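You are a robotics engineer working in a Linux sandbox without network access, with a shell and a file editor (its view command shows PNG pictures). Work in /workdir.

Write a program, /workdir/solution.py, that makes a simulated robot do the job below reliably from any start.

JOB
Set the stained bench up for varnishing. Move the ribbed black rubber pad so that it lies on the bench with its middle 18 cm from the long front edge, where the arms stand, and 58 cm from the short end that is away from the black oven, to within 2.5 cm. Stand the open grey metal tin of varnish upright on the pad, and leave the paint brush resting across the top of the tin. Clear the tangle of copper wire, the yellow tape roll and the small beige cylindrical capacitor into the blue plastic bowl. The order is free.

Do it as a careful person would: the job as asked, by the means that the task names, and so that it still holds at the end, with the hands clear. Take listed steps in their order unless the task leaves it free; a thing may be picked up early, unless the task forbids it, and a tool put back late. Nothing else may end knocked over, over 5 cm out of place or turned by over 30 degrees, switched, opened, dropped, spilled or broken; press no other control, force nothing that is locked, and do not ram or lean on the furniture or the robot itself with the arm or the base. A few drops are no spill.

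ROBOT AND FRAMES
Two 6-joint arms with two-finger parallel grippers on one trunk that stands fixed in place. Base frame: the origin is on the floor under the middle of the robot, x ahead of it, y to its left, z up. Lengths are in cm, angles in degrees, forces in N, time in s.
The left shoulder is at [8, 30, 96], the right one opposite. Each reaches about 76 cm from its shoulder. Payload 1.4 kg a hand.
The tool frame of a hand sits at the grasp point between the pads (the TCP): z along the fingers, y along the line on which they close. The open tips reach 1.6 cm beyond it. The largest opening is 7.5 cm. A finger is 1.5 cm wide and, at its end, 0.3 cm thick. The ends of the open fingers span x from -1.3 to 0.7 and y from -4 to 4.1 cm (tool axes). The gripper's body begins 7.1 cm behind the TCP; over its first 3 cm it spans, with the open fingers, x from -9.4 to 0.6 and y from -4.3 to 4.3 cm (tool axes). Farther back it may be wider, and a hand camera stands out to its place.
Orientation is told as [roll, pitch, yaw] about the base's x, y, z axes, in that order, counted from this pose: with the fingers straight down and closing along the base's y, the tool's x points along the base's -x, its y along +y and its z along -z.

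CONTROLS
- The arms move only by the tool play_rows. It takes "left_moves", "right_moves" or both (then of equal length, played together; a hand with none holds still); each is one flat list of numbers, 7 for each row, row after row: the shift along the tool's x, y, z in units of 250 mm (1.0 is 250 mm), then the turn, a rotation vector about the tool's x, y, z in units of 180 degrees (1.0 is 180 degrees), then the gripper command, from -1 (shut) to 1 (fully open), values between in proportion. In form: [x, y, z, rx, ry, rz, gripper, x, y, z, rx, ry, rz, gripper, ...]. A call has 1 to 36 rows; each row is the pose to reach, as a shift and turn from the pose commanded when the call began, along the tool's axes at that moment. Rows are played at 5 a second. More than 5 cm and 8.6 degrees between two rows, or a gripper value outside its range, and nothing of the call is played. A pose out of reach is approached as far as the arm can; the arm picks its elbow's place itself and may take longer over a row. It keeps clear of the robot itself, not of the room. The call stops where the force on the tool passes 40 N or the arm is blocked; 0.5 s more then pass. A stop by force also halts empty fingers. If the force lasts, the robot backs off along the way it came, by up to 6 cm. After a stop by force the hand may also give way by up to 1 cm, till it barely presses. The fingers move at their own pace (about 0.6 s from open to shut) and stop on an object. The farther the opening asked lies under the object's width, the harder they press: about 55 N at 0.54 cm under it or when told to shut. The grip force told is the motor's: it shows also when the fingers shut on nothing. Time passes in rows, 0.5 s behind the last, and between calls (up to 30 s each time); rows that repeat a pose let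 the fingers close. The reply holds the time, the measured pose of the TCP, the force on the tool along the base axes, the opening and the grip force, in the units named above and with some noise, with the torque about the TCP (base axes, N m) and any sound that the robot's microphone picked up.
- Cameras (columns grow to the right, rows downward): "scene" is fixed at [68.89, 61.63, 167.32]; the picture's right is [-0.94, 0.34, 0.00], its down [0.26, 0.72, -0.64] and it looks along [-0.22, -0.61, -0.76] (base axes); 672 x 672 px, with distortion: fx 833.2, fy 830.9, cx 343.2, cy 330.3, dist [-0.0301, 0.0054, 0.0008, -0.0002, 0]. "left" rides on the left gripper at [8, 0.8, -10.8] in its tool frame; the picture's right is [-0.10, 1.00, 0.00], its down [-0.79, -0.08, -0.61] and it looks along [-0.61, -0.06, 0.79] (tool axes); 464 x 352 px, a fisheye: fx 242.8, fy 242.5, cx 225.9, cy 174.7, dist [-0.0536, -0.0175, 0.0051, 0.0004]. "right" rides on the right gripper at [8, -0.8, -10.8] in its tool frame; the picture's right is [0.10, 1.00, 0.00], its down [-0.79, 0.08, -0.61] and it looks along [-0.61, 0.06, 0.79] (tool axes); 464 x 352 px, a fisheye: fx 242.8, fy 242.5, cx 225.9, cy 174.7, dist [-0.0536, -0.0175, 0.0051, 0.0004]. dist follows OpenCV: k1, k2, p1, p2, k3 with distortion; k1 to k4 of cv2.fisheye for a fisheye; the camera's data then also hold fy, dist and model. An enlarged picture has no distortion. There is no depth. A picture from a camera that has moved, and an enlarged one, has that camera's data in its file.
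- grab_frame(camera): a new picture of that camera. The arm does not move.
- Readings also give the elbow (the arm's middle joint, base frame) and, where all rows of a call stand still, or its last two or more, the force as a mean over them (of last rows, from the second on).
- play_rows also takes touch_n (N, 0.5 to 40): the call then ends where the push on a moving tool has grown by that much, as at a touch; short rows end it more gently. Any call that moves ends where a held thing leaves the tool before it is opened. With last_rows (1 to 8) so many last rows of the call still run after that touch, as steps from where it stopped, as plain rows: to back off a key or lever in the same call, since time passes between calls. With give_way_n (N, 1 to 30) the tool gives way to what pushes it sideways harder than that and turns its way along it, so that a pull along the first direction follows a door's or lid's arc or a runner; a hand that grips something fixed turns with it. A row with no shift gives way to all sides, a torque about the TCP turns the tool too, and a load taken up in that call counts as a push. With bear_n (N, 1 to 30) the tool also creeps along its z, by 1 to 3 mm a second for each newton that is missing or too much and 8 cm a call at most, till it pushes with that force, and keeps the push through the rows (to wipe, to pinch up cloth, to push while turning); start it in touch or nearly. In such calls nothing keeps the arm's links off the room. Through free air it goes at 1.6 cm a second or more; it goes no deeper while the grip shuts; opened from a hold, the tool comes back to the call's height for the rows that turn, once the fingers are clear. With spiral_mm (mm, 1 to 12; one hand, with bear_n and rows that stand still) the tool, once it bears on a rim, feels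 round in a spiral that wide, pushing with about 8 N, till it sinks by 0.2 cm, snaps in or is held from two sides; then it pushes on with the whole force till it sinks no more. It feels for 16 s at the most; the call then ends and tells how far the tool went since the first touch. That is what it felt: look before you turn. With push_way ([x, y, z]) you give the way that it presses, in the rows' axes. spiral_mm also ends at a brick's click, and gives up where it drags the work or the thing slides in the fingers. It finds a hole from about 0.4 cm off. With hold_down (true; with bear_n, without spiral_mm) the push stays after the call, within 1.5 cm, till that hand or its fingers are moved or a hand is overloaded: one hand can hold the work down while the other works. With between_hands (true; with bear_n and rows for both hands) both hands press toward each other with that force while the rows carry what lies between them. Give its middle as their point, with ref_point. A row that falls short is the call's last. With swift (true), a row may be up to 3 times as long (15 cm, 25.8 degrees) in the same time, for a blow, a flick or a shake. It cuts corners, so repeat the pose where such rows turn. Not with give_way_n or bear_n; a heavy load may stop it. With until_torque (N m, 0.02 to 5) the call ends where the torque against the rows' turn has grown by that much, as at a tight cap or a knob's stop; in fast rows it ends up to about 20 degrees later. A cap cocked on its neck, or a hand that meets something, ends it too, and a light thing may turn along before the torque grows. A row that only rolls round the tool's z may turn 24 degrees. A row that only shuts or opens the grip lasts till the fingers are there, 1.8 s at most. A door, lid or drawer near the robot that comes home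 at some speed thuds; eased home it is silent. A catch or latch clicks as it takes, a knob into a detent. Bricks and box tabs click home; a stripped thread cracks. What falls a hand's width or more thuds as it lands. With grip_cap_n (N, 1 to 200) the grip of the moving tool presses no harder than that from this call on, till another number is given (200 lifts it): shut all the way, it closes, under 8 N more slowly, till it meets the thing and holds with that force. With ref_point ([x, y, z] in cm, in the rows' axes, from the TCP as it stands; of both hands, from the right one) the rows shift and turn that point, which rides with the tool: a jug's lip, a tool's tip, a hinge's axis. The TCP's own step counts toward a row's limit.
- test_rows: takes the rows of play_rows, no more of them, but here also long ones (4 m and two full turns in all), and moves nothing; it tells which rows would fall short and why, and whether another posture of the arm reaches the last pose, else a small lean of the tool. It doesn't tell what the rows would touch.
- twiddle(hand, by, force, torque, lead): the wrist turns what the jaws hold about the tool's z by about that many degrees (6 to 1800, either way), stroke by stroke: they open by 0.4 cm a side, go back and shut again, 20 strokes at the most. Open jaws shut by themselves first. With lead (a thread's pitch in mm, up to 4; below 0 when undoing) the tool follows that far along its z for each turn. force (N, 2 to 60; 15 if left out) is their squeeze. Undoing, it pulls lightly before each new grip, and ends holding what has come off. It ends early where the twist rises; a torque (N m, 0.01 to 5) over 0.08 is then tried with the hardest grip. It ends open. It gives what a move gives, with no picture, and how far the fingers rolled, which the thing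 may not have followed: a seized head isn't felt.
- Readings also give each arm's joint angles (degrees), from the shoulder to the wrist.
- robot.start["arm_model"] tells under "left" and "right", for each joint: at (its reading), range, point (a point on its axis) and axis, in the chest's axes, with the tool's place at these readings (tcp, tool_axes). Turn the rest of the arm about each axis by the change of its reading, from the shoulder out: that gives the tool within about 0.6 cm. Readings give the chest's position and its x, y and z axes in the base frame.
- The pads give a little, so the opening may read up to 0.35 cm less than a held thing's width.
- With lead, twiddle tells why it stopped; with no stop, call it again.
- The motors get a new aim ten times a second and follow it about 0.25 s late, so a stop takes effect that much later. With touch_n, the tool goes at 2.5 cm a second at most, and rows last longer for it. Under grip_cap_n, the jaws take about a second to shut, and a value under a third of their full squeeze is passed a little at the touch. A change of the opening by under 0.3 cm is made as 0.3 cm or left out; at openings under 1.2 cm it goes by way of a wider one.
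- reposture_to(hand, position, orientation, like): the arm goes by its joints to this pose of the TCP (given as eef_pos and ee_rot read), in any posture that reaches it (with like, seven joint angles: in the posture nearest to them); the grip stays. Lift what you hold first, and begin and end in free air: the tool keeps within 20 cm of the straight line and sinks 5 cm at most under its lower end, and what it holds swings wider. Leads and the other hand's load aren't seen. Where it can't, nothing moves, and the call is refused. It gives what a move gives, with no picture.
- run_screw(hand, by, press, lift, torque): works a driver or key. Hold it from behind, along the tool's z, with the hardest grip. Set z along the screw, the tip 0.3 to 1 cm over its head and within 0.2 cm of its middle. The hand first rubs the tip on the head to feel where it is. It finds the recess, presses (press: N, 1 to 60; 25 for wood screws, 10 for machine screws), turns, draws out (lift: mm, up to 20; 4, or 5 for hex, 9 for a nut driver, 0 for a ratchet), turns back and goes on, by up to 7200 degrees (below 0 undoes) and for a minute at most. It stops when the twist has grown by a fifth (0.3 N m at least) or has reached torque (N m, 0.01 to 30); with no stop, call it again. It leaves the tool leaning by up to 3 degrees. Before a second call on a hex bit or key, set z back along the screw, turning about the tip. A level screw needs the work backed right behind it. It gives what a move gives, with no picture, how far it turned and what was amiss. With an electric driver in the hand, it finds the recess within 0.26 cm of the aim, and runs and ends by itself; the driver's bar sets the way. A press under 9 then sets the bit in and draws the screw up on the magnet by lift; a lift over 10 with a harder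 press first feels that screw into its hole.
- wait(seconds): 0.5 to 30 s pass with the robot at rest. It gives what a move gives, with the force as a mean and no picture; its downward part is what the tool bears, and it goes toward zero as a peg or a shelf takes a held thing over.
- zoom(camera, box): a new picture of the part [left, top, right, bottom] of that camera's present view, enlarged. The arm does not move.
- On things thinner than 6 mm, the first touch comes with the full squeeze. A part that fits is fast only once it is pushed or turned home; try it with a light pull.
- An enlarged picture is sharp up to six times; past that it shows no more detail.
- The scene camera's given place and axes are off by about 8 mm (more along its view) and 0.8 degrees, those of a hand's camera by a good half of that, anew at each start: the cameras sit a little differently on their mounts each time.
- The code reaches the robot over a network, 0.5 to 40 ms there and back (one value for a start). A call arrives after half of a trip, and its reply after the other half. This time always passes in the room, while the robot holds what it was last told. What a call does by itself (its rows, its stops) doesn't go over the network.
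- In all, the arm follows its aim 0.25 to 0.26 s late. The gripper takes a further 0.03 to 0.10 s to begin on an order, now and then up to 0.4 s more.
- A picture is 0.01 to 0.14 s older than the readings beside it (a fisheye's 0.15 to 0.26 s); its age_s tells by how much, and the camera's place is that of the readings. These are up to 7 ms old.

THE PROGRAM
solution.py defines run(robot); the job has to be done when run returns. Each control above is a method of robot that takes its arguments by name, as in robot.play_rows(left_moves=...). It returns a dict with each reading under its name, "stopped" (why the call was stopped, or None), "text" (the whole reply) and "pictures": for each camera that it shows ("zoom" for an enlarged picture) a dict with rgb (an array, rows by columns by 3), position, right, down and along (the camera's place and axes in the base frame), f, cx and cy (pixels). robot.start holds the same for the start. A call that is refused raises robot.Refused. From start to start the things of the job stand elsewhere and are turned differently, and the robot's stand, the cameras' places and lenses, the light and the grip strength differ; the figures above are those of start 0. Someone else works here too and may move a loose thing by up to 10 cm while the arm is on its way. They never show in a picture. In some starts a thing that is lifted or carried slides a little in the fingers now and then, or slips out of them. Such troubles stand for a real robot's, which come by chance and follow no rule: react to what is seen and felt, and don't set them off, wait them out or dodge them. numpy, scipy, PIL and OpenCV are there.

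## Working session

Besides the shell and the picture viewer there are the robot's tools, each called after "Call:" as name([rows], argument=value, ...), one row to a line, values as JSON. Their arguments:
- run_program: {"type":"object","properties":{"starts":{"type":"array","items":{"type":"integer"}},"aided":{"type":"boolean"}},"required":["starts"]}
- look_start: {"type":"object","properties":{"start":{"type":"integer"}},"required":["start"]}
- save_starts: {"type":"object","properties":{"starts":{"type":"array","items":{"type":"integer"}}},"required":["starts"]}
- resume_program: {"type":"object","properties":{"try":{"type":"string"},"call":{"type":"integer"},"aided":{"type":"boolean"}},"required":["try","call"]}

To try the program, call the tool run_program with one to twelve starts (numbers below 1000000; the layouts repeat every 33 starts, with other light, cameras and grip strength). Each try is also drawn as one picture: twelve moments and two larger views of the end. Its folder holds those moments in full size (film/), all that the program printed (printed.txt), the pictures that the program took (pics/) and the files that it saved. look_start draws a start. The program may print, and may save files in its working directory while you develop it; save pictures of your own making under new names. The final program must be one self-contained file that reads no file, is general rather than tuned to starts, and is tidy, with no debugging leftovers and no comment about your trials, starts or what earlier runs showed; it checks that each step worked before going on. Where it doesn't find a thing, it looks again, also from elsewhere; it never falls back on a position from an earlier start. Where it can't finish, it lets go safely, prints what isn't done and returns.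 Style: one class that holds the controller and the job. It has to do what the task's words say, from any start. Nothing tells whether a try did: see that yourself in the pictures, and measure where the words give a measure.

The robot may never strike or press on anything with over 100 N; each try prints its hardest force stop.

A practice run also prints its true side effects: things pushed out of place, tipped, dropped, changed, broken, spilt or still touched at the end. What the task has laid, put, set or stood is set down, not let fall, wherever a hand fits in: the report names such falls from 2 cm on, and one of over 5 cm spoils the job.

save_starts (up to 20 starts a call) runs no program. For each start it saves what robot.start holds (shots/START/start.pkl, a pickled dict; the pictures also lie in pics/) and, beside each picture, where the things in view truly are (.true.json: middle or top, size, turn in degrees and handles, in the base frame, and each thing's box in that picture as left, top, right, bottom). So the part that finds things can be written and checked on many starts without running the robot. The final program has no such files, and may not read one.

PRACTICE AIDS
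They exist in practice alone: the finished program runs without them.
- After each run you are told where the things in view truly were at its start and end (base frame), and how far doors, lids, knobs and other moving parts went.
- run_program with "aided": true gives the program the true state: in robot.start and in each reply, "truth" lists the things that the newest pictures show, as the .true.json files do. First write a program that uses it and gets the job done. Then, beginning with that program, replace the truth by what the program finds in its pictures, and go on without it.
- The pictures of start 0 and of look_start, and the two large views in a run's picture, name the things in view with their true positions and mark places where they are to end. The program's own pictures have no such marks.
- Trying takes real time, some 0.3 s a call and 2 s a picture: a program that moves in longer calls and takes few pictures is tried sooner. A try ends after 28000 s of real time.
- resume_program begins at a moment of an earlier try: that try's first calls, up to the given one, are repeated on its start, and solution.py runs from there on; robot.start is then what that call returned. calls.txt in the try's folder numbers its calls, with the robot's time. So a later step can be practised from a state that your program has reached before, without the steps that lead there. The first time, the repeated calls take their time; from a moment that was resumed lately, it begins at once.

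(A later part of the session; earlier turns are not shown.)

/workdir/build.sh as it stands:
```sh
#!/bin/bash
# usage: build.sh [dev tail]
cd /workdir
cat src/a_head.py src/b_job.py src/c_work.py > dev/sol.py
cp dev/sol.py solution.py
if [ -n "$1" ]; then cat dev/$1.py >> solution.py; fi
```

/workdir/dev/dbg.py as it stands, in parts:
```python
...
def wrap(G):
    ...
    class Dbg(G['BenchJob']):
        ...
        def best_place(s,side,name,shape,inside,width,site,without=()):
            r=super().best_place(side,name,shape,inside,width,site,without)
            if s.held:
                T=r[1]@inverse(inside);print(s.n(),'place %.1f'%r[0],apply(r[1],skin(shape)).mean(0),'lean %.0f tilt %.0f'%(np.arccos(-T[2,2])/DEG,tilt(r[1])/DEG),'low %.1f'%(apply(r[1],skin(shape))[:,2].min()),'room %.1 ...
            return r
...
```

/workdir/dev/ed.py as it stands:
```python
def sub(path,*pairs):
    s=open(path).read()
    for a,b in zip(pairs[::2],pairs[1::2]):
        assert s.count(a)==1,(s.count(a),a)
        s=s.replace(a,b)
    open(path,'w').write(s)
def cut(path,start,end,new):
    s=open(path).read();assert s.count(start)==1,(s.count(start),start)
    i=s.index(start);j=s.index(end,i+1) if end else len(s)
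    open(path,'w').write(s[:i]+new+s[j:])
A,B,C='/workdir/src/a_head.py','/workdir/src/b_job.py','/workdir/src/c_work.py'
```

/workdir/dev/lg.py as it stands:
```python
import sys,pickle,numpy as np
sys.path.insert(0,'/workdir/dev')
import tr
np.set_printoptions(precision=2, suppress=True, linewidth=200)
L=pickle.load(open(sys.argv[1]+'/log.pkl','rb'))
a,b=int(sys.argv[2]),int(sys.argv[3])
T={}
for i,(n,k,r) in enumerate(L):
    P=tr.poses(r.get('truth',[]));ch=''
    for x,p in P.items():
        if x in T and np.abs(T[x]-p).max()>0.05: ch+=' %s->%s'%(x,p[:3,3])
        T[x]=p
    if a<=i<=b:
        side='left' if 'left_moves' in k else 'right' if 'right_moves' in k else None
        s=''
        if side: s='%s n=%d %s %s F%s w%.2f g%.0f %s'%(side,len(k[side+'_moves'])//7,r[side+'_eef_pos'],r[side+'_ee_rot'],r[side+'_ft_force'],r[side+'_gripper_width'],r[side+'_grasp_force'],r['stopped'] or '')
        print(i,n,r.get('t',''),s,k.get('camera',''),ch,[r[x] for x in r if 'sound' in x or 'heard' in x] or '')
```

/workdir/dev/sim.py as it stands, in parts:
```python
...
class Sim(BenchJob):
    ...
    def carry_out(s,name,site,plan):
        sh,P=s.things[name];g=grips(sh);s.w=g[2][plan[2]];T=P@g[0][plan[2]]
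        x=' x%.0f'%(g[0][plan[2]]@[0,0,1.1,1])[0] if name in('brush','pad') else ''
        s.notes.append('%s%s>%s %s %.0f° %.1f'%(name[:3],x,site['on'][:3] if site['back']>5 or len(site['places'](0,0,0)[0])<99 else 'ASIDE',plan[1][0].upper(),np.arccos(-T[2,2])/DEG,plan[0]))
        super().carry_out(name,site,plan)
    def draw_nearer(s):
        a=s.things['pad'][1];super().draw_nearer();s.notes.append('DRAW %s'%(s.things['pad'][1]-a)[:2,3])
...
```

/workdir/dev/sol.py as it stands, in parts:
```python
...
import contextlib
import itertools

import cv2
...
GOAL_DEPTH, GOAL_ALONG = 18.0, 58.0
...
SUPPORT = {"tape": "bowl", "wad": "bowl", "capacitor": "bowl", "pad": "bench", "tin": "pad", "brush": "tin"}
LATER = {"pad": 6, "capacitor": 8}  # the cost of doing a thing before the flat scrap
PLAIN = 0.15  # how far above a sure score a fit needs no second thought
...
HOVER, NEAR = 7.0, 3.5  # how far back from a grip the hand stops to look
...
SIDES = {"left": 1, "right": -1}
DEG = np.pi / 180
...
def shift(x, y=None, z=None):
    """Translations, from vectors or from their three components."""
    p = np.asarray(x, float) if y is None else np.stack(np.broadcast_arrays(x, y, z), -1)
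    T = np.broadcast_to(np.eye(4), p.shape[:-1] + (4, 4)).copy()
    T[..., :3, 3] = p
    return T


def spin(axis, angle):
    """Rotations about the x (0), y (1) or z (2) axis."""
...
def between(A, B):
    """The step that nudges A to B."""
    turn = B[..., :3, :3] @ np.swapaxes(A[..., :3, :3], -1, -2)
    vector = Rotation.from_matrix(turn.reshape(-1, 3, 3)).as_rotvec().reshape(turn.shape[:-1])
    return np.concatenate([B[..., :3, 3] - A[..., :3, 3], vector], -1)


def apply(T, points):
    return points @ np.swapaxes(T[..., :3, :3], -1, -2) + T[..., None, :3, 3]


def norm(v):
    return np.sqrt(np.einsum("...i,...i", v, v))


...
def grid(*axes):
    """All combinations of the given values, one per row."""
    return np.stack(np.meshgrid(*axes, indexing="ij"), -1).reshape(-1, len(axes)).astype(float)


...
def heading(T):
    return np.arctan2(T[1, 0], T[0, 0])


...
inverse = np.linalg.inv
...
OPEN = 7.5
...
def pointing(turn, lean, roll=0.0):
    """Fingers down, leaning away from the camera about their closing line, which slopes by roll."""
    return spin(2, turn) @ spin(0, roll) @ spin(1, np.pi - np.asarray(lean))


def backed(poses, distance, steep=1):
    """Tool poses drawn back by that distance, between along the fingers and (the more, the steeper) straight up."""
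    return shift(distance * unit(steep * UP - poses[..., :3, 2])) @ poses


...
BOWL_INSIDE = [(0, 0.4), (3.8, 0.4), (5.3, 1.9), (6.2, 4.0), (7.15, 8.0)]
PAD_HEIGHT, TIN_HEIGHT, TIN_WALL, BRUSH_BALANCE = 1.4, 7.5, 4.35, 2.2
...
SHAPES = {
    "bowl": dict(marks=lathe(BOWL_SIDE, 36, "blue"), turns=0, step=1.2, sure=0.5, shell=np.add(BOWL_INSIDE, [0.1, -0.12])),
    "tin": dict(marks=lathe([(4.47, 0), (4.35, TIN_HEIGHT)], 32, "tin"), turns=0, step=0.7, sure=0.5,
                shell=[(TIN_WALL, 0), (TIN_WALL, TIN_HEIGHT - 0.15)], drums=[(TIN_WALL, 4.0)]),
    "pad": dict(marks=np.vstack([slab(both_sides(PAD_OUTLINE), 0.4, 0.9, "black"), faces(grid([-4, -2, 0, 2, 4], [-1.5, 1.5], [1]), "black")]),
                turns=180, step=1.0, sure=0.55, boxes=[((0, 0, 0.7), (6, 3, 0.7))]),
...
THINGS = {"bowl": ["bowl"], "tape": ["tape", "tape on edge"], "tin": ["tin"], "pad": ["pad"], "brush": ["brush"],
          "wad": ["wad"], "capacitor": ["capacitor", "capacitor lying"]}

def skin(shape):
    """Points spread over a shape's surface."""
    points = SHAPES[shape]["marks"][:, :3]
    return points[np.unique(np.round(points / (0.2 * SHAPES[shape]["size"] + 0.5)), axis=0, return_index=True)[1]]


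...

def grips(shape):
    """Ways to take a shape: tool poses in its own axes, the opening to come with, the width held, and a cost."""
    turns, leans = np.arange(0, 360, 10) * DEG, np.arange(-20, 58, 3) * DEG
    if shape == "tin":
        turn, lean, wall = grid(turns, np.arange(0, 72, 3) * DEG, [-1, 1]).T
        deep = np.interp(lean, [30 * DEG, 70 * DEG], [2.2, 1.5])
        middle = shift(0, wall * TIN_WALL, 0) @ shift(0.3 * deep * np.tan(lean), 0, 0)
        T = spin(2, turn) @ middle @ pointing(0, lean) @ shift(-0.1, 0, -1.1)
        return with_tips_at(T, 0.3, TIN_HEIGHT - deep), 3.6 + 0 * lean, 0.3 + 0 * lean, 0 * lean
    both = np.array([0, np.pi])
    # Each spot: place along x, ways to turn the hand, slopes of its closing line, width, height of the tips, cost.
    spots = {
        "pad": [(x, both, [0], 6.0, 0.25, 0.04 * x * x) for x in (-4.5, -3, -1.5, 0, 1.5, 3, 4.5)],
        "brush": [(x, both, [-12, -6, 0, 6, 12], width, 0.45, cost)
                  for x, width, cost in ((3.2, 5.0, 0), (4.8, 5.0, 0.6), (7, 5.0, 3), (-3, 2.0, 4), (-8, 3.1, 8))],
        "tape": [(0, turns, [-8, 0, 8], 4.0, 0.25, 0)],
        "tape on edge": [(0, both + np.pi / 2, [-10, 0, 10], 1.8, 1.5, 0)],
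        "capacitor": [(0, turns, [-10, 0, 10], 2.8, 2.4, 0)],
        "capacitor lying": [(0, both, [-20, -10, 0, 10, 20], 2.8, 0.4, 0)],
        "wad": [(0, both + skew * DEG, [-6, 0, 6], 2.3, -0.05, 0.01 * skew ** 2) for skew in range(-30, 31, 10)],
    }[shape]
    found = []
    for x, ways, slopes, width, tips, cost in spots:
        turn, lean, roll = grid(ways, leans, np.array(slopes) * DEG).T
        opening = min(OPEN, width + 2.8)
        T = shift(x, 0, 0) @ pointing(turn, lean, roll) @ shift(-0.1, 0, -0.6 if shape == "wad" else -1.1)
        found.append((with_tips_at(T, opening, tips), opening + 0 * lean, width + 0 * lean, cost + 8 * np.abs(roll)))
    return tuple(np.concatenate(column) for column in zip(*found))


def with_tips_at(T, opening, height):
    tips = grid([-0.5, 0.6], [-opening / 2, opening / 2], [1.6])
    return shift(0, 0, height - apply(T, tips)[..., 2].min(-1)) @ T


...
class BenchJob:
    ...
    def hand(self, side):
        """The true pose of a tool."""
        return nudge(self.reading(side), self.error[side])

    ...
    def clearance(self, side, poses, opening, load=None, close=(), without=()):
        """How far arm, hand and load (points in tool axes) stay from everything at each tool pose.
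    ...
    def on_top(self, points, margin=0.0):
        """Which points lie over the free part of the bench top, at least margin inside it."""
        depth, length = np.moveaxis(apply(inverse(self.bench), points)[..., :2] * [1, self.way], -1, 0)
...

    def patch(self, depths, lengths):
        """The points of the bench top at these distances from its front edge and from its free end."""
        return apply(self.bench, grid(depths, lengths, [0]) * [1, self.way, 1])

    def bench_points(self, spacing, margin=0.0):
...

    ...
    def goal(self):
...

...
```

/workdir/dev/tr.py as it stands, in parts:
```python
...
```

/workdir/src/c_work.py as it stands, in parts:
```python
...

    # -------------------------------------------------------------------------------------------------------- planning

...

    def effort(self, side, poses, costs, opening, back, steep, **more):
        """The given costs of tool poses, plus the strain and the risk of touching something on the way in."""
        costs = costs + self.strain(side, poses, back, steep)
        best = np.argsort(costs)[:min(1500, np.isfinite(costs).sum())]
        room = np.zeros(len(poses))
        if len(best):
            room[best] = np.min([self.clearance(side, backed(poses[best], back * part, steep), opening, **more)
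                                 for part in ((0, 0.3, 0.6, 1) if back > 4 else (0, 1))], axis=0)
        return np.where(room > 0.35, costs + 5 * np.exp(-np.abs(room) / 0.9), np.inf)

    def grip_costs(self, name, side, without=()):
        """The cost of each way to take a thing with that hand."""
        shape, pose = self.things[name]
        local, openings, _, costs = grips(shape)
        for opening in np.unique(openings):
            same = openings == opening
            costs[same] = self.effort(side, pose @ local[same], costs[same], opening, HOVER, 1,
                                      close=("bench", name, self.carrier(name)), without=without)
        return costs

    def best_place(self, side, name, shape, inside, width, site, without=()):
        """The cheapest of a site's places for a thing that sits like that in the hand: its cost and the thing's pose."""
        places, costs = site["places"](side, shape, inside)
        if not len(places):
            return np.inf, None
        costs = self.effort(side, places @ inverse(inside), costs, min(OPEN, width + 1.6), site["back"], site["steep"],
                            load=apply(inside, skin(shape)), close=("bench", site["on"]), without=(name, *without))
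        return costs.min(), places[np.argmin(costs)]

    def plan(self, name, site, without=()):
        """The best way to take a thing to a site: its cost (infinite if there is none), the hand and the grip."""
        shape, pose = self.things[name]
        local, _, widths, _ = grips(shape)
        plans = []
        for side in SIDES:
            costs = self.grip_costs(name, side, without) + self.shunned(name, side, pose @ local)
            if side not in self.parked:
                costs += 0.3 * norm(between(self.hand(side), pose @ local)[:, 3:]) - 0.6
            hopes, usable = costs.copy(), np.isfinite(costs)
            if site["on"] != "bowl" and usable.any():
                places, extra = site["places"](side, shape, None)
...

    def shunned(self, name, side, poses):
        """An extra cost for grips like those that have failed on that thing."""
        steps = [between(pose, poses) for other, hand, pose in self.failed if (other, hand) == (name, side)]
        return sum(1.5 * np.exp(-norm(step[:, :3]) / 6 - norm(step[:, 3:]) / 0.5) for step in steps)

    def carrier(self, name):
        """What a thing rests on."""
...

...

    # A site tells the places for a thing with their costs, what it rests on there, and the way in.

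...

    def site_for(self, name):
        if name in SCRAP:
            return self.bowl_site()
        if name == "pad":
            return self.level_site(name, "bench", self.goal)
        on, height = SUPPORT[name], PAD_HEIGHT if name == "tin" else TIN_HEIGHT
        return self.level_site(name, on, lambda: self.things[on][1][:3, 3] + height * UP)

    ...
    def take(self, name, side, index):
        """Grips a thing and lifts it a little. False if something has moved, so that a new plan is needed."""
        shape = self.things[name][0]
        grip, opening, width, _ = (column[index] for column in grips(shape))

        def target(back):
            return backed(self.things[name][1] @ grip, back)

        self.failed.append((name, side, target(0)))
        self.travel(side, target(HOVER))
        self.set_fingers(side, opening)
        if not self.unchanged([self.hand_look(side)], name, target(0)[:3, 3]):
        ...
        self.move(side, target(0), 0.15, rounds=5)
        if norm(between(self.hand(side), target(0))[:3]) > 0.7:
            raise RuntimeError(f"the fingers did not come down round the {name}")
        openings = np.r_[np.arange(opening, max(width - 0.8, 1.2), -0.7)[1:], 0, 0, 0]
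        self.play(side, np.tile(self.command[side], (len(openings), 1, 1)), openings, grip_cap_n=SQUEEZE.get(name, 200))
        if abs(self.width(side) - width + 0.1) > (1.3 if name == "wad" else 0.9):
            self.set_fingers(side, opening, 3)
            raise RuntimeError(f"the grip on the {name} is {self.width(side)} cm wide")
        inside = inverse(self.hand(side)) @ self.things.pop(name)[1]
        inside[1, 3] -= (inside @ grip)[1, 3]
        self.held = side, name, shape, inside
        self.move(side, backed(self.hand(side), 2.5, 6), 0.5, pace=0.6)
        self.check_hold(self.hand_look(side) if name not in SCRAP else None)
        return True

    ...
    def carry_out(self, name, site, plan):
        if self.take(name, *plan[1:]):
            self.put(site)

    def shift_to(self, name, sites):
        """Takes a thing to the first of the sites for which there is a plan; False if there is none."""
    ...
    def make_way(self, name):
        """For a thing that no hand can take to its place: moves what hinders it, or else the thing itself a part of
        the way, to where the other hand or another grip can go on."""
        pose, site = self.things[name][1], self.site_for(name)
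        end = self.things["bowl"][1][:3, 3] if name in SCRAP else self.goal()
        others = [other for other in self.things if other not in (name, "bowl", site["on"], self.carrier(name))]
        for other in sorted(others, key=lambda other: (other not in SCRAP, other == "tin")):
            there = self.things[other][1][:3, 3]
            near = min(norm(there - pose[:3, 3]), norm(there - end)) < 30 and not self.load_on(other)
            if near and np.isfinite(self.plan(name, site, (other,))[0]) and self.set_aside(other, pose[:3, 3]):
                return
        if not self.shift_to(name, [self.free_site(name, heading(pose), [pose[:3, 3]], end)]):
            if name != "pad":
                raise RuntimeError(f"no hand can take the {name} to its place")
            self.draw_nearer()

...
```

```bash
cd /workdir && python3 - <<'E'
import sys;sys.path.insert(0,'dev')
from ed import *
cut(A,'def grips(shape):','def with_tips_at','''@functools.cache
def grips(shape):
    """Ways to take a shape. For each: the tool's pose in the shape's axes as the fingers come down, and once the shape
    has turned square to them; the opening to come with; the width held; and a cost."""
    turns = np.arange(0, 360, 10)
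    if shape == "tin":
        turn, lean, wall = grid(turns * DEG, np.arange(0, 75, 3) * DEG, [-1, 1]).T
        deep = np.interp(lean, [30 * DEG, 70 * DEG], [2.2, 1.5])
        middle = shift(0.3 * deep * np.tan(lean), wall * TIN_WALL, 0)
        T = with_tips_at(spin(2, turn) @ middle @ pointing(0, lean) @ shift(-0.1, 0, -1.1), 0.3, TIN_HEIGHT - deep)
        return T, T, 3.6 + 0 * lean, 0.3 + 0 * lean, 0 * lean
    both = np.array([0, 180])
    # Each spot: place along x, turns of the hand, greatest skew, slopes of the closing line, width, tips' height, cost.
    spots = {
        "pad": [(x, both, 12, [0], 6.0, 0.25, 0.04 * x * x) for x in (-4.6, -3, -1.5, 0, 1.5, 3, 4.6)],
        "brush": [(x, both, 22, [-10, 0, 10], width, 0.45, cost)
                  for x, width, cost in ((3.2, 5.0, 0), (4.8, 5.0, 0.6), (7.5, 5.0, 3), (-3, 2.0, 4), (-8, 3.1, 8))],
        "tape": [(0, turns, 0, [-8, 0, 8], 4.0, 0.25, 0)],
        "tape on edge": [(0, both + 90, 20, [-10, 0, 10], 1.8, 1.5, 0)],
        "capacitor": [(0, turns, 0, [-10, 0, 10], 2.8, tips, cost) for tips, cost in ((2.4, 0), (3.6, 1.5))],
        "capacitor lying": [(0, both, 24, [-20, -10, 0, 10, 20], 2.8, 0.4, 0)],
        "wad": [(0, both, 36, [-6, 0, 6], 2.3, -0.05, 0)],
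    }[shape]
    found = []
    for x, ways, most, slopes, width, tips, cost in spots:
        skews = np.unique(np.linspace(-most, most, 7 if shape == "wad" else 5))
        turn, skew, lean, roll = (grid(ways, skews, np.arange(-20, 64, 3), slopes) * DEG).T
        opening = min(OPEN, width + 2.8)
        ahead = shift(-0.1, 0, -0.6 if shape == "wad" else -1.1)
        coming, holding = (with_tips_at(shift(x, 0, 0) @ pointing(angle, lean, roll) @ ahead, opening, tips)
                           for angle in (turn + skew, turn))
        cost = cost + 8 * np.abs(roll) + (30 if shape in ("wad", "pad") else 15) * skew ** 2
        found.append((coming, holding, opening + 0 * lean, width + 0 * lean, cost))
    return tuple(np.concatenate(column) for column in zip(*found))


''')
sub(A,'import itertools\n','import functools\nimport itertools\n','def skin(shape):','@functools.cache\ndef skin(shape):',
'LATER = {"pad": 6, "capacitor": 8}','LATER = {"pad": 10, "capacitor": 7}',
'PLAIN =','BLOCKED = 1000  # added to the cost of a pose in which the hand comes too near to something\nPLAIN =')
cut(C,'    def effort(self','    def shunned','''    def effort(self, side, poses, costs, opening, back, steep, **more):
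        """The given costs of tool poses, plus the strain and the risk of touching something on the way in."""
        costs = costs + self.strain(side, poses, back, steep)
        best = np.argsort(costs)[:min(2000, np.isfinite(costs).sum())]
        risk = np.full(len(poses), np.inf)
        if len(best):
            room = np.min([self.clearance(side, backed(poses[best], back * part, steep), opening, **more)
                           for part in ((0, 0.25, 0.55, 1) if back > 4 else (0, 1))], axis=0)
            risk[best] = 5 * np.exp(-np.maximum(room, -3) / 0.9) + BLOCKED * (room < 0.35)
        return costs + risk

    def grip_costs(self, name, side, without=()):
        """The cost of each way to take a thing with that hand."""
        shape, pose = self.things[name]
        local, _, openings, _, costs = grips(shape)
        costs = costs + self.shunned(name, side, pose @ local)
        for opening in np.unique(openings):
            same = openings == opening
            costs[same] = self.effort(side, pose @ local[same], costs[same], opening, HOVER, 1,
                                      close=("bench", name, self.carrier(name)), without=without)
        return np.where(costs < BLOCKED, costs, np.inf)

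    def best_place(self, side, name, shape, inside, width, site, without=()):
        """The cheapest of a site's places for a thing that sits like that in the hand: its cost and the thing's pose."""
        choices, best = site["choices"], (np.inf, None)
        tools = site["places"](choices, shape, inside)[0] @ inverse(inside)
        choices = choices[np.isfinite(self.strain(side, tools, site["back"], site["steep"]))][:site.get("sample")]
        for scatter in site.get("scatters", [0]) if len(choices) else []:
            places, costs = site["places"](choices, shape, inside)
            costs = self.effort(side, places @ inverse(inside), costs, min(OPEN, width + 1.6), site["back"], site["steep"],
                                load=apply(inside, skin(shape)), close=("bench", site["on"]), without=(name, *without))
            if costs.min() < min(best[0], BLOCKED):
                best = costs.min(), places[np.argmin(costs)]
            choices = choices[np.argsort(costs)[:15]]
            choices = np.vstack([choices] + [choices + scatter * self.rng.normal(size=choices.shape) for _ in range(15)])
        return best

    def plan(self, name, site, without=()):
        """The best way to take a thing to a site: its cost (infinite if there is none), hand, grip and end pose."""
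        shape, pose = self.things[name]
        local, holding, _, widths, _ = grips(shape)
        plans = [(np.inf, None, None, None)]
        for side in SIDES:
            costs = self.grip_costs(name, side, without)
            if side not in self.parked:
                costs += 0.3 * norm(between(self.hand(side), pose @ local)[:, 3:]) - 0.6
            hopes, usable = costs.copy(), np.argsort(costs)[:min(1200, np.isfinite(costs).sum())]
            if site["on"] != "bowl" and len(usable) and len(site["choices"]):
                places, extra = site["places"](site["choices"], shape, None)
                some = self.rng.permutation(np.argsort(extra)[:1500])[:100]
                strain = self.strain(side, places[some] @ holding[usable, None], site["back"], site["steep"])
                hopes[:] = np.inf
                hopes[usable] = costs[usable] + (strain + extra[some]).min(1)
            for _ in range(3 if site["on"] == "bowl" else 10):
                index = np.argmin(hopes)
                if not hopes[index] + (3 if site["on"] == "bowl" else 0.5) < min(plan[0] for plan in plans):
                    break
                cost, place = self.best_place(side, name, shape, inverse(holding[index]), widths[index], site, without)
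                plans.append((costs[index] + cost, side, index, place))
                steps = between(holding[index], holding)
                hopes[norm(steps[:, :3]) + 5 * norm(steps[:, 3:]) < 1.4] = np.inf
        return min(plans, key=lambda plan: plan[0])

''')
cut(C,'    # A site tells','    def site_for','''    # A site has choices, which "places" turns into poses of the thing with their costs. It tells what the thing rests
    # on there, and from how far back and how steeply the hand comes.

    def level_site(self, name, on, middle):
        """Upright, with the thing's point of balance on the point that middle() gives."""
        start = heading(self.things[name][1])

        def places(choices, shape, inside):
            poses = shift(middle()) @ spin(2, start + choices[:, 0]) @ shift(-BRUSH_BALANCE * (name == "brush"), 0, 0)
            return poses, np.abs(choices[:, 0]) * (1.0 if name == "pad" else 0.3)

        return dict(choices=grid(np.arange(-180, 180, 5) * DEG), places=places, on=on, back=2.5, steep=12)

    def free_site(self, name, start, away_from, towards):
        """A free spot of the bench, away from some points and near another."""
        points = self.bench_points(3)
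        points = points[self.on_top(points, 7) & (norm(points - self.goal()) < 30)]
        gap = np.min([norm((points - point)[:, :2]) for point in away_from], axis=0) - SHAPES[THINGS[name][0]]["size"]

        def places(choices, shape, inside):
            index, turn = choices[:, 0].astype(int), choices[:, 1]
            costs = 0.06 * norm(points[index] - towards) + 3 * np.exp((6 - gap[index]) / 3) + 0.4 * np.abs(turn)
            return shift(points[index]) @ spin(2, start + turn), costs

        choices = grid(np.flatnonzero(gap > 6), np.arange(-180, 180, 15) * DEG)
        return dict(choices=choices, places=places, on="bench", back=2.5, steep=12)

    def bowl_site(self):
        """Low in the bowl, just above its floor or what lies there already."""

        def places(choices, shape, inside):
            turn, lean, roll, x, y, rise = choices.T
            poses = spin(2, turn) @ spin(1, np.pi - lean) @ spin(2, roll) @ inside
            poses = shift(x, y, 0) @ shift(-apply(poses, skin(shape)).mean(1)) @ poses
            points = apply(poses, skin(shape))
            floor = np.interp(norm(points[..., :2]), *np.transpose(BOWL_INSIDE))
            for top in self.cleared.values():
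                floor = np.maximum(floor, np.interp(norm(points[..., :2] - top[:2]), [2, 3], [top[2], 0]))
            lift = (floor - points[..., 2]).max(1) + 0.55 + np.abs(rise)
            lowest = points[..., 2].min(1) + lift
            costs = 0.8 * lowest + np.abs(rise) + 10 * np.maximum(lowest - 4.2, 0) + 0.2 * np.abs(np.hypot(x, y) - 1.8)
            return shift(self.things["bowl"][1][:3, 3]) @ shift(0, 0, lift) @ poses, costs

        units = np.array([DEG, DEG, DEG, 1, 1, 1])
        choices = self.rng.uniform([0, -10, -120, -4, -4, 0], [360, 70, 120, 4, 4, 3.5], (20000, 6)) * units
        scatters = np.outer([1, 0.8, 0.6, 0.4, 0.25, 0], np.array([12, 6, 12, 0.8, 0.8, 0.6]) * units)
        return dict(choices=choices, sample=600, scatters=scatters, places=places, on="bowl", back=11.0, steep=1)

''')
sub(C,'grip, opening, width, _ = (column','grip, holding, opening, width, _ = (column',
'''        inside = inverse(self.hand(side)) @ self.things.pop(name)[1]
        inside[1, 3] -= (inside @ grip)[1, 3]
        self.held = side, name, shape, inside
''','''        miss = (inverse(self.hand(side)) @ self.things.pop(name)[1] @ grip)[:3, 3]
        self.held = side, name, shape, shift(miss * [1, 0, 1]) @ inverse(holding)
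''','if self.take(name, *plan[1:]):','if self.take(name, *plan[1:3]):')
cut(C,'''        if not self.shift_to(name, [self.free_site(name, heading(pose), [pose[:3, 3]], end)]):''','''    # ----------------------------------------------------------------------------''','''        for towards in (end, (end + self.goal()) / 2, self.patch([10], [GOAL_ALONG])[0]):
            stopover = self.free_site(name, heading(pose), [pose[:3, 3]], towards)
            plan = self.plan(name, stopover)
            if np.isfinite(plan[0]):
                self.things[name] = shape, plan[3]
                onward = self.plan(name, site)[0]
                self.things[name] = shape, pose
                if np.isfinite(onward):
                    self.carry_out(name, stopover, plan)
                    return
        if name != "pad":
            raise RuntimeError(f"no hand can take the {name} to its place")
        self.draw_nearer()

''')
sub(C,'''        pose, site = self.things[name][1], self.site_for(name)
        end =''','''        (shape, pose), site = self.things[name], self.site_for(name)
        end =''')
sub('dev/sim.py',"s.w=g[2][plan[2]]","s.w=g[3][plan[2]]","len(site['places'](0,0,0)[0])<99","len(site['choices'])<99",
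"np.arccos(-T[2,2])/DEG,plan[0]))","np.arccos(-T[2,2])/DEG,plan[0])+(' h%.1f'%(apply(plan[3],skin(sh))[:,2].min()-90.4) if site['on']=='bowl' else ''))")
sub('dev/dbg.py',"if s.held:\n","if s.held and r[1] is not None:\n")
E
./build.sh rec; export OMP_NUM_THREADS=1 OPENBLAS_NUM_THREADS=1; timeout 575 python3 dev/sim.py "[0,1,3,5,12,13,14,16,18,19,23,24,26,28]"
```

```text
 0  18s cap>bow R 34° 2.5 h0.6 | wad>bow R 37° 9.6 h2.0 | pad x5>ben L 37° 2.8 | tap>bow R 44° 7.2 h2.7 | tin>pad L 42° 2.1 | bru x3>tin L 37° 3.6
 1  27s tap>bow R 19° 4.1 h0.6 | wad>bow R 16° 5.1 h3.4 | pad x1>ben R 31° 1.0 | cap>bow R 40° 4.3 h1.9 | tin>pad L 48° 2.5 | bru x3>tin L 37° 2.4
 3  29s tap>bow R 20° 11.4 h3.4 | wad>bow R 14° 10.7 h3.8 | pad x1>ben R 34° 1.9 | cap>bow R 25° 6.1 h3.6 | tin>pad L 54° 3.5 | bru x-3>tin L 40° 5.6
 5  35s tap>bow R 28° 4.3 h0.6 | wad>bow R 22° 5.0 h2.8 | cap>bow L 16° 4.2 h1.9 | pad x-0>ben L 28° 0.9 | tin>pad L 51° 2.5 | bru x3>tin L 37° 1.4
12  19s cap>bow R 31° 9.0 h2.4 | wad>bow R 20° 18.7 h4.6 | tap>bow R 43° 15.4 h4.2
      !! Setback: the pad is out of reach; Not done: the pad is not in its place.; Not done: the tin is not in its place.; Not done: the brush is not in its place.
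13  34s tap>bow R 31° 5.2 h0.7 | wad>bow L 22° 7.0 h3.7 | cap>bow R 43° 4.8 h0.6 | pad x1>ben L 40° 2.2 | tin>pad L 33° 0.7 | bru x3>tin L 25° 0.5
14  31s tap>bow L 16° 7.4 h1.4 | wad>bow L 20° 8.5 h3.6 | cap>bow L 22° 5.3 h3.5 | pad x3>ben L 46° 3.9 | pad x3>ben L 46° 4.4 | tin>pad L 33° 0.7 | bru x3>tin L 44° 5.0
      !! Setback: no clear route for the left arm
16  34s tap>bow R 25° 4.5 h0.6 | wad>bow R 19° 4.8 h3.2 | cap>bow R 49° 4.7 h1.7 | pad x1>ben L 40° 2.3 | tin>pad L 42° 1.4 | bru x3>tin L 31° 1.0
18  18s tap>bow R 19° 3.4 h0.6 | wad>bow R 14° 5.3 h3.1 | cap>bow R 25° 3.3 h2.6 | pad x3>ben R 46° 4.4 | tin>pad R 48° 1.9 | bru x3>tin R 40° 3.1
19  23s tap>bow R 16° 2.9 h0.6 | wad>bow R 26° 4.5 h2.9 | cap>bow R 34° 2.5 h1.1 | pad x3>ben R 46° 4.9 | tin>pad L 51° 3.0 | bru x3>tin L 37° 1.0
23  20s cap>bow L 16° 10.3 h3.6 | tap>bow L 25° 13.9 h4.2 | pad x1>ben L 40° 1.9 | wad>bow L 34° 22.1 h4.9 | tin>pad L 42° 1.4 | bru x3>tin L 28° 0.8
24  24s tap>bow R 25° 6.9 h1.0 | wad>bow L 16° 8.1 h3.7 | cap>bow L 28° 5.5 h3.3 | pad x5>ben L 43° 3.1 | tin>pad L 42° 1.3 | bru x3>tin L 25° 0.3
26  21s tap>bow R 25° 7.4 h1.5 | wad>bow R 4° 7.2 h3.7 | cap>bow R 34° 5.6 h3.4 | pad x3>ben R 46° 2.6 | tin>pad L 51° 3.1 | bru x3>tin L 46° 3.2
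28  23s tap>bow R 19° 4.9 h0.6 | wad>bow R 19° 6.0 h3.5 | cap>bow R 31° 4.7 h3.3 | pad x1>ben R 37° 1.5 | tin>pad L 57° 4.1 | bru x3>tin L 37° 1.8
```

Call:
run_program(starts=[2], aided=true)

```text
start 2: the program ran to its end; ended at 370 s after 220 calls; force stops 0; side effects: none; picture: runs/011_start2/film.png
truly, at the start (base frame, cm): copper wire wad middle [52.2, -4.7, 90.5], turned 101.0 degrees; canopy blue top [47.6, -23.9, 90.4], turned 114.0 degrees; yellow tape roll middle [36.6, -10.3, 90.9], turned 175.0 degrees; spent capacitor middle [39.6, 9.5, 92.7], turned -132.0 degrees; rubber pad middle [79.5, 5.2, 90.7], turned 180.0 degrees; varnishing bench top top [67.3, -15.0, 90.0], turned -90.0 degrees; varnish tin middle [50.4, 6.0, 93.7], turned -96.0 degrees; paint brush middle [46.2, 33.3, 90.8], turned -150.0 degrees; blue fan canopy middle [47.6, -23.9, 94.0], turned 114.0 degrees; cotton rag middle [51.7, 45.2, 90.1], its own corners [[63.0, 36.3, 90.1], [60.8, 55.9, 90.1], [41.1, 53.8, 90.1], [43.3, 34.2, 90.1]], 100% lying open; left varnishing bench drawer middle [54.6, 17.9, 77.8], slid to 0.0 (shut 0.0, open 41.5); right varnishing bench drawer middle [54.6, -47.9, 77.8], slid to 0.0 (shut 0.0, open 41.5)
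truly, at the end (base frame, cm): canopy blue top [47.7, -23.9, 90.4], turned 114.0 degrees; yellow tape roll middle [50.4, -24.1, 91.3], turned 12.0 degrees; spent capacitor middle [46.1, -26.7, 93.1], turned -140.0 degrees; rubber pad middle [77.6, 5.7, 90.7], turned 179.0 degrees; varnishing bench top top [67.3, -15.0, 90.0], turned -90.0 degrees; varnish tin middle [50.4, 6.0, 93.7], turned -96.0 degrees; paint brush middle [46.2, 33.3, 90.8], turned -150.0 degrees
truly, parts that move: left varnishing bench drawer slides from 0 (shut) to 415 (open) mm: 0 at the start, 0 to 0 on the way, 0 at the end; right varnishing bench drawer slides from 0 (shut) to 415 (open) mm: 0 at the start, 0 to 0 on the way, 0 at the end; drying oven door turns from 0 (shut) to 88 (open) degrees: -0 at the start, -0 to -0 on the way, -0 at the end
```

```bash
cd /workdir && grep -v 'settle\|look\|PLAN.*() *[0-9.]*s$' runs/011_start2/out.txt | grep -v '^   [a-z]* \[\|bench\|search' | cut -c1-150 | head -60; grep -n 'DRAW\|track pad' runs/011_start2/out.txt; grep -n "grab_frame\|zoom" runs/011_start2/calls.txt | sed -n '28,45p' | cut -c1-80
```

```text
goal err [-0.14  0.35  0.  ] length 95.1
#34 PLAN tape bowl () 2.1 right at [-0.36  0.3   1.92] lean 20 q [ 50.  18. 103.  57.  19. -91.] spare 8.1 3.1s
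#34 PLAN wad bowl () 18.9 right at [-0.07  0.13  1.92] lean 23 q [ 30.  48.  51.  57.  -3. -19.] spare 2.7 0.7s
#34 PLAN capacitor bowl () 2.5 right at [-0.41 -0.34  4.06] lean 34 q [51. 32. 76. 37.  5.  9.] spare 7.4 5.2s
#38 track tape 0.08 0.39 terr [-0.15 -0.28  0.  ]
#42 track tape 0.02 0.40 terr [-0.14 -0.26  0.  ]
#52 place 2.1 [ 49.54 -24.48  92.9 ] lean 25 tilt 45 low 91.0 room 1.4
#56 track bowl 0.07 0.27 terr [ 0.12 -0.59  0.  ]
#63 PLAN wad bowl () 6.5 right at [-0.27  0.    1.63] lean 17 q [ 20.  48.  57.  66. -15. 116.] spare 0.6 0.5s
#63 PLAN capacitor bowl () 2.1 right at [-0.46 -0.27  4.06] lean 34 q [52. 34. 74. 39. 13. 18.] spare 6.9 4.3s
#67 track wad 0.13 0.89 terr [-0.02 -0.1   0.  ]
#71 track wad 0.10 0.91 terr [ 0.05 -0.17  0.  ]
#77 place 2.9 [ 46.05 -24.14  92.8 ] lean 22 tilt 38 low 92.0 room 1.4
#81 track bowl 0.31 0.18 terr [ 0.18 -0.32  0.  ]
#90 PLAN capacitor bowl () 2.9 right at [-0.42 -0.24  4.08] lean 31 q [52. 36. 69. 44. 12. 18.] spare 5.8 4.5s
#94 track capacitor 0.89 0.10 terr [0.43 0.55 0.  ]
#98 track capacitor 0.22 0.11 terr [0.64 0.63 0.  ]
#105 place 3.0 [ 47.27 -26.6   94.96] lean 29 tilt 23 low 92.2 room 1.7
#109 track bowl 0.11 0.20 terr [ 0.13 -0.42  0.  ]
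#121 track pad 0.29 0.28 terr [ 0.4  -0.11  0.  ]
#130 track pad 3.63 0.28 terr [ 0.39 -0.15  0.  ]
#136 track pad 0.29 0.25 terr [ 0.16 -0.07  0.  ]
#144 track pad 3.42 0.26 terr [ 0.16 -0.07  0.  ]
#151 track pad 0.12 0.28 terr [ 0.18 -0.12  0.  ]
#161 track pad 3.56 0.28 terr [ 0.13 -0.13  0.  ]
#167 track pad 0.31 0.25 terr [ 0.34 -0.08  0.  ]
#178 track pad 3.44 0.26 terr [ 0.19 -0.06  0.  ]
Setback: the pad is out of reach
#182 INSPECT
#196 in bowl {'tape', 'capacitor', 'wad'}
goal err [-0.14  0.35  0.  ] length 95.1
   tape cleared
   wad cleared
   capacitor cleared
Setback: the pad is out of reach
#200 INSPECT
goal err [-0.14  0.35  0.  ] length 95.1
   tape cleared
   wad cleared
   capacitor cleared
Setback: the pad is out of reach
#210 INSPECT
goal err [-0.14  0.35  0.  ] length 95.1
   tape cleared
   wad cleared
   capacitor cleared
Not done: the pad is not in its place.
Not done: the tin is not in its place.
Not done: the brush is not in its place.
cpu 66 calls 221
89:#121 track pad 0.29 0.28 terr [ 0.4  -0.11  0.  ]
92:#130 track pad 3.63 0.28 terr [ 0.39 -0.15  0.  ]
99:#136 track pad 0.29 0.25 terr [ 0.16 -0.07  0.  ]
102:#144 track pad 3.42 0.26 terr [ 0.16 -0.07  0.  ]
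109:#151 track pad 0.12 0.28 terr [ 0.18 -0.12  0.  ]
112:#161 track pad 3.56 0.28 terr [ 0.13 -0.13  0.  ]
119:#167 track pad 0.31 0.25 terr [ 0.34 -0.08  0.  ]
122:#178 track pad 3.44 0.26 terr [ 0.19 -0.06  0.  ]
108:108 206.0 s grab_frame
109:109 206.2 s zoom
120:120 232.7 s grab_frame
121:121 233.0 s zoom
129:129 245.3 s grab_frame
130:130 245.5 s zoom
135:135 256.8 s grab_frame
136:136 257.0 s zoom
143:143 269.5 s grab_frame
144:144 269.8 s zoom
150:150 284.4 s grab_frame
151:151 284.6 s zoom
160:160 299.2 s grab_frame
161:161 299.4 s zoom
166:166 311.0 s grab_frame
167:167 311.2 s zoom
177:177 327.1 s grab_frame
178:178 327.4 s zoom
```

```bash
cd /workdir && python3 dev/lg.py runs/011_start2 117 144 | cut -c1-190; python3 - <<'E'
from PIL import Image
import glob
print(sorted(glob.glob('runs/011_start2/film/*')))
E
```

```text
117 play_rows 230.3 left n=25 [72.3, 5.42, 96.6] [-59.6, -4.5, 76.5] F[-10.3, 3.4, -0.4] w7.50 g0    
118 play_rows 231.7 left n=2 [72.45, 5.32, 96.42] [-59.6, -4.2, 76.7] F[3.3, 0.1, 0.0] w0.00 g39    
119 wait 232.7    
120 grab_frame   left  
121 zoom   scene  
122 play_rows 234.1 left n=2 [73.56, 5.13, 95.63] [-60.8, -4.7, 77.4] F[-13.2, 4.8, -0.8] w0.00 g38    
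123 play_rows 234.9 left n=1 [73.58, 4.92, 94.98] [-60.6, -5.4, 77.2] F[0.2, -0.1, -0.1] w0.00 g39    
124 play_rows 235.6 left n=1 [73.57, 4.9, 94.56] [-60.2, -5.4, 77.3] F[-7.7, 3.1, 2.0] w0.00 g38    
125 play_rows 238.2 left n=10 [74.21, 4.53, 93.82] [-62.4, -5.1, 77.4] F[-2.7, 1.2, 2.9] w0.00 g39    pad->[79.6  5.1 90. ] 
126 play_rows 241.3 left n=13 [69.86, 5.3, 92.53] [-62.8, -4.4, 78.1] F[6.4, -1.8, -0.1] w0.00 g38    pad->[79.   5.3 90. ] 
127 play_rows 244.2 left n=12 [68.54, 5.53, 97.63] [-58.5, -5.2, 77.4] F[0.8, -0.4, -2.4] w0.00 g38    
128 wait 245.3    
129 grab_frame   left  
130 zoom   scene  
131 play_rows 247.0 left n=2 [68.52, 5.53, 97.92] [-58.4, -5.5, 77.3] F[-0.1, 0.3, -0.8] w7.50 g0    
132 play_rows 254.4 left n=30 [72.29, 6.59, 97.81] [58.8, -15.9, -115.5] F[-14.2, 4.7, -2.5] w7.50 g0    
133 play_rows 255.7 left n=2 [72.4, 6.54, 97.95] [59.3, -15.9, -115.8] F[0.0, 0.2, 1.2] w0.00 g43    
134 wait 256.8    
135 grab_frame   left  
136 zoom   scene  
137 play_rows 259.1 left n=7 [73.0, 6.04, 95.77] [58.8, -15.9, -115.8] F[-7.6, 3.1, 0.0] w0.00 g43    
138 play_rows 259.9 left n=1 [73.07, 5.58, 94.72] [58.4, -15.5, -116.1] F[-5.0, 2.5, 0.5] w0.00 g42    
139 play_rows 262.4 left n=10 [73.94, 5.06, 94.13] [61.3, -15.1, -116.9] F[-0.3, 1.1, 3.2] w0.00 g42    pad->[79.1  5.2 90. ] 
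140 play_rows 265.5 left n=13 [69.62, 5.77, 92.76] [62.0, -14.5, -117.2] F[8.2, -2.5, 0.7] w0.00 g42    pad->[78.4  5.4 90. ] 
141 play_rows 268.5 left n=12 [68.47, 6.29, 97.94] [57.5, -15.3, -115.9] F[-0.5, 0.9, -3.1] w0.00 g42    
142 wait 269.5    
143 grab_frame   left  
144 zoom   scene  
['runs/011_start2/film/00_0s.png', 'runs/011_start2/film/01_11s.png', 'runs/011_start2/film/02_37s.png', 'runs/011_start2/film/03_58s.png', 'runs/011_start2/film/04_105s.png', 'runs/011_start2/film/05_126s.png', 'runs/011_start2/film/06_158s.png', 'runs/011_start2/film/07_193s.png', 'runs/011_start2/film/08_244s.png', 'runs/011_start2/film/09_292s.png', 'runs/011_start2/film/10_362s.png', 'runs/011_start2/film/11_370s.png']
```

```bash
cd /workdir && cat > dev/x_drag.py <<'E'
import numpy as np
from scipy.spatial.transform import Rotation as Ro
np.set_printoptions(precision=2,suppress=True)
def run(robot):
    st=robot.start;f=open('out.txt','w')
    R=Ro.from_euler('xyz',st['left_ee_rot'],degrees=True).as_matrix()*[-1,1,-1]
    def go(d,n=2,**k):
        d=R.T@np.array(d,float)
        r=robot.play_rows(left_moves=[x for i in range(n) for x in [*(d*(i+1)/n/25),0,0,0,-1]],**k)
        p=[(t['centre'],t['yaw'],t['tilt']) for t in r['truth'] if t['name']=='rubber pad']
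        print(r['left_eef_pos'],r['left_ee_rot'],r['left_ft_force'],p,r['stopped'] or '',file=f,flush=True);return r
    u=np.array([-.94,.34,0])
    for depth in (3,6,10):
        print('depth',depth,file=f)
        go(-u*1.2);go([0,0,-depth],8)
        for i in range(5): go(u*0.8)
        go([0,0,depth+2],8);go(-u*2.8);go([0,0,-2],4)
E
cp dev/x_drag.py solution.py
```

```text
(no output)
```

Call:
resume_program(try="011_start2", call=124, aided=true)

```text
start 2: the program ran to its end; ended at 272 s after 30 calls; force stops 0; side effects: rubber pad is still touched; picture: runs/012_start2/film.png
truly, at the start (base frame, cm): copper wire wad middle [52.2, -4.7, 90.5], turned 101.0 degrees; canopy blue top [47.6, -23.9, 90.4], turned 114.0 degrees; yellow tape roll middle [36.6, -10.3, 90.9], turned 175.0 degrees; spent capacitor middle [39.6, 9.5, 92.7], turned -132.0 degrees; rubber pad middle [79.5, 5.2, 90.7], turned 180.0 degrees; varnishing bench top top [67.3, -15.0, 90.0], turned -90.0 degrees; varnish tin middle [50.4, 6.0, 93.7], turned -96.0 degrees; paint brush middle [46.2, 33.3, 90.8], turned -150.0 degrees; blue fan canopy middle [47.6, -23.9, 94.0], turned 114.0 degrees; cotton rag middle [51.7, 45.2, 90.1], its own corners [[63.0, 36.3, 90.1], [60.8, 55.9, 90.1], [41.1, 53.8, 90.1], [43.3, 34.2, 90.1]], 100% lying open; left varnishing bench drawer middle [54.6, 17.9, 77.8], slid to 0.0 (shut 0.0, open 41.5); right varnishing bench drawer middle [54.6, -47.9, 77.8], slid to 0.0 (shut 0.0, open 41.5)
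truly, at the end (base frame, cm): canopy blue top [47.7, -23.9, 90.4], turned 114.0 degrees; yellow tape roll middle [50.4, -24.1, 91.3], turned 12.0 degrees; spent capacitor middle [46.1, -26.7, 93.1], turned -140.0 degrees; rubber pad middle [78.9, 5.1, 90.7], turned 178.0 degrees; varnishing bench top top [67.3, -15.0, 90.0], turned -90.0 degrees; varnish tin middle [50.4, 6.0, 93.7], turned -96.0 degrees; paint brush middle [46.2, 33.3, 90.8], turned -150.0 degrees; left varnishing bench drawer middle [54.6, 17.9, 77.8], slid to 0.0 (shut 0.0, open 41.5); drying oven cord middle [95.2, -23.8, 95.5]; blue fan canopy middle [47.7, -23.9, 94.0], turned 114.0 degrees; drying oven plug middle [98.7, -21.0, 112.0], turned -90.0 degrees; funnel middle [80.0, 47.0, 96.2], turned 90.0 degrees
truly, parts that move: left varnishing bench drawer slides from 0 (shut) to 415 (open) mm: 0 at the start, 0 to 0 on the way, 0 at the end; right varnishing bench drawer slides from 0 (shut) to 415 (open) mm: 0 at the start, 0 to 0 on the way, 0 at the end; drying oven door turns from 0 (shut) to 88 (open) degrees: -0 at the start, -0 to -0 on the way, -0 at the end
```

```bash
cd /workdir && cat runs/012_start2/out.txt
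```

```text
depth 3
[74.8, 4.35, 96.1] [-62.5, -5.1, 77.5] [-14.7, 5.8, 0.3] [([79.5, 5.2, 90.7], -180.0, 0)] 
[75.2, 4.08, 93.9] [-63.9, -4.7, 77.6] [13.0, -3.2, 3.3] [([79.7, 5.1, 90.7], -180.0, 0)] 
[74.62, 4.28, 93.88] [-64.9, -4.4, 77.8] [12.9, -4.3, 1.7] [([79.6, 5.1, 90.7], -180.0, 0)] 
[74.0, 4.56, 93.85] [-64.9, -4.3, 77.8] [10.9, -4.4, 2.0] [([79.5, 5.1, 90.7], 180.0, 0)] 
[73.28, 4.77, 93.8] [-65.0, -4.2, 77.9] [9.5, -3.8, 2.3] [([79.4, 5.2, 90.7], 180.0, 0)] 
[72.57, 4.97, 93.76] [-65.0, -4.1, 77.9] [8.0, -2.3, 1.9] [([79.3, 5.2, 90.7], 180.0, 0)] 
[71.9, 5.19, 93.77] [-65.0, -4.1, 77.9] [8.0, -2.0, 1.5] [([79.2, 5.2, 90.7], 179.0, 0)] 
[70.81, 5.62, 94.78] [-58.7, -5.2, 77.2] [3.0, -1.4, -2.4] [([79.1, 5.2, 90.7], 179.0, 0)] 
[73.44, 4.74, 96.29] [-60.2, -5.0, 77.4] [-14.9, 6.0, -3.2] [([79.1, 5.2, 90.7], 179.0, 0)] 
[73.45, 4.68, 94.04] [-59.9, -5.1, 77.3] [1.2, 0.2, 1.1] [([79.2, 5.2, 90.7], 179.0, 0)] 
depth 6
[74.79, 4.29, 95.88] [-62.2, -4.8, 77.5] [-14.2, 4.7, -0.6] [([79.2, 5.2, 90.7], 179.0, 0)] 
[75.97, 3.8, 93.62] [-68.4, -3.6, 78.0] [12.1, -4.3, 4.9] [([79.7, 5.0, 90.7], 180.0, 0)] 
[75.4, 3.91, 93.64] [-69.2, -3.2, 78.2] [13.3, -4.0, 2.8] [([79.6, 5.0, 90.7], 180.0, 0)] 
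[74.66, 4.16, 93.6] [-69.1, -3.2, 78.2] [10.6, -4.0, 2.7] [([79.5, 5.1, 90.7], 179.0, 0)] 
[74.06, 4.52, 93.61] [-69.0, -3.2, 78.3] [12.7, -3.5, 2.1] [([79.4, 5.1, 90.7], 179.0, 0)] 
[73.27, 4.68, 93.52] [-69.2, -3.2, 78.3] [4.2, -0.5, 3.0] [([79.3, 5.1, 90.7], 179.0, 0)] 
[72.53, 4.9, 93.54] [-69.2, -3.2, 78.3] [7.6, -1.6, 3.2] [([79.3, 5.1, 90.7], 179.0, 0)] 
[70.67, 5.56, 94.38] [-58.3, -5.0, 77.2] [-2.0, 2.5, -3.2] [([78.9, 5.2, 90.7], 178.0, 0)] 
[73.24, 4.69, 96.31] [-60.0, -5.0, 77.4] [-13.8, 6.6, -3.0] [([78.9, 5.2, 90.7], 178.0, 0)] 
[73.37, 4.65, 94.67] [-60.0, -5.0, 77.3] [2.2, -0.2, 2.2] [([78.9, 5.2, 90.7], 178.0, 0)] 
depth 10
[74.86, 4.21, 96.37] [-62.8, -4.7, 77.6] [-13.3, 4.3, 1.4] [([78.9, 5.2, 90.7], 179.0, 0)] 
[76.42, 3.56, 93.22] [-72.2, -2.9, 78.3] [-7.0, 2.6, 7.9] [([79.6, 4.9, 90.7], 179.0, 0)] 
[76.31, 3.71, 93.31] [-74.7, -2.1, 78.6] [12.7, -4.2, 4.8] [([79.6, 4.9, 90.7], 179.0, 0)] 
[75.62, 3.81, 93.32] [-74.7, -2.0, 78.6] [11.2, -3.5, 4.8] [([79.5, 4.9, 90.7], 179.0, 0)] 
[74.93, 4.06, 93.22] [-74.7, -2.0, 78.6] [6.9, -1.9, 4.7] [([79.5, 5.0, 90.7], 179.0, 0)] 
[74.3, 4.33, 93.22] [-74.7, -2.0, 78.7] [9.7, -2.8, 4.8] [([79.4, 5.0, 90.7], 179.0, 0)] 
[73.52, 4.52, 93.22] [-74.7, -1.9, 78.7] [8.4, -2.7, 3.9] [([79.3, 5.0, 90.7], 179.0, 0)] 
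[70.74, 5.55, 94.32] [-58.2, -5.1, 77.2] [-0.4, -0.7, -2.2] [([78.9, 5.1, 90.7], 178.0, 0)] 
[73.49, 4.63, 96.49] [-60.3, -4.9, 77.3] [-15.3, 5.9, -3.1] [([78.9, 5.1, 90.7], 178.0, 0)] 
[73.52, 4.52, 94.03] [-59.9, -5.0, 77.2] [1.9, -0.2, 1.4] [([78.9, 5.1, 90.7], 178.0, 0)] 
```

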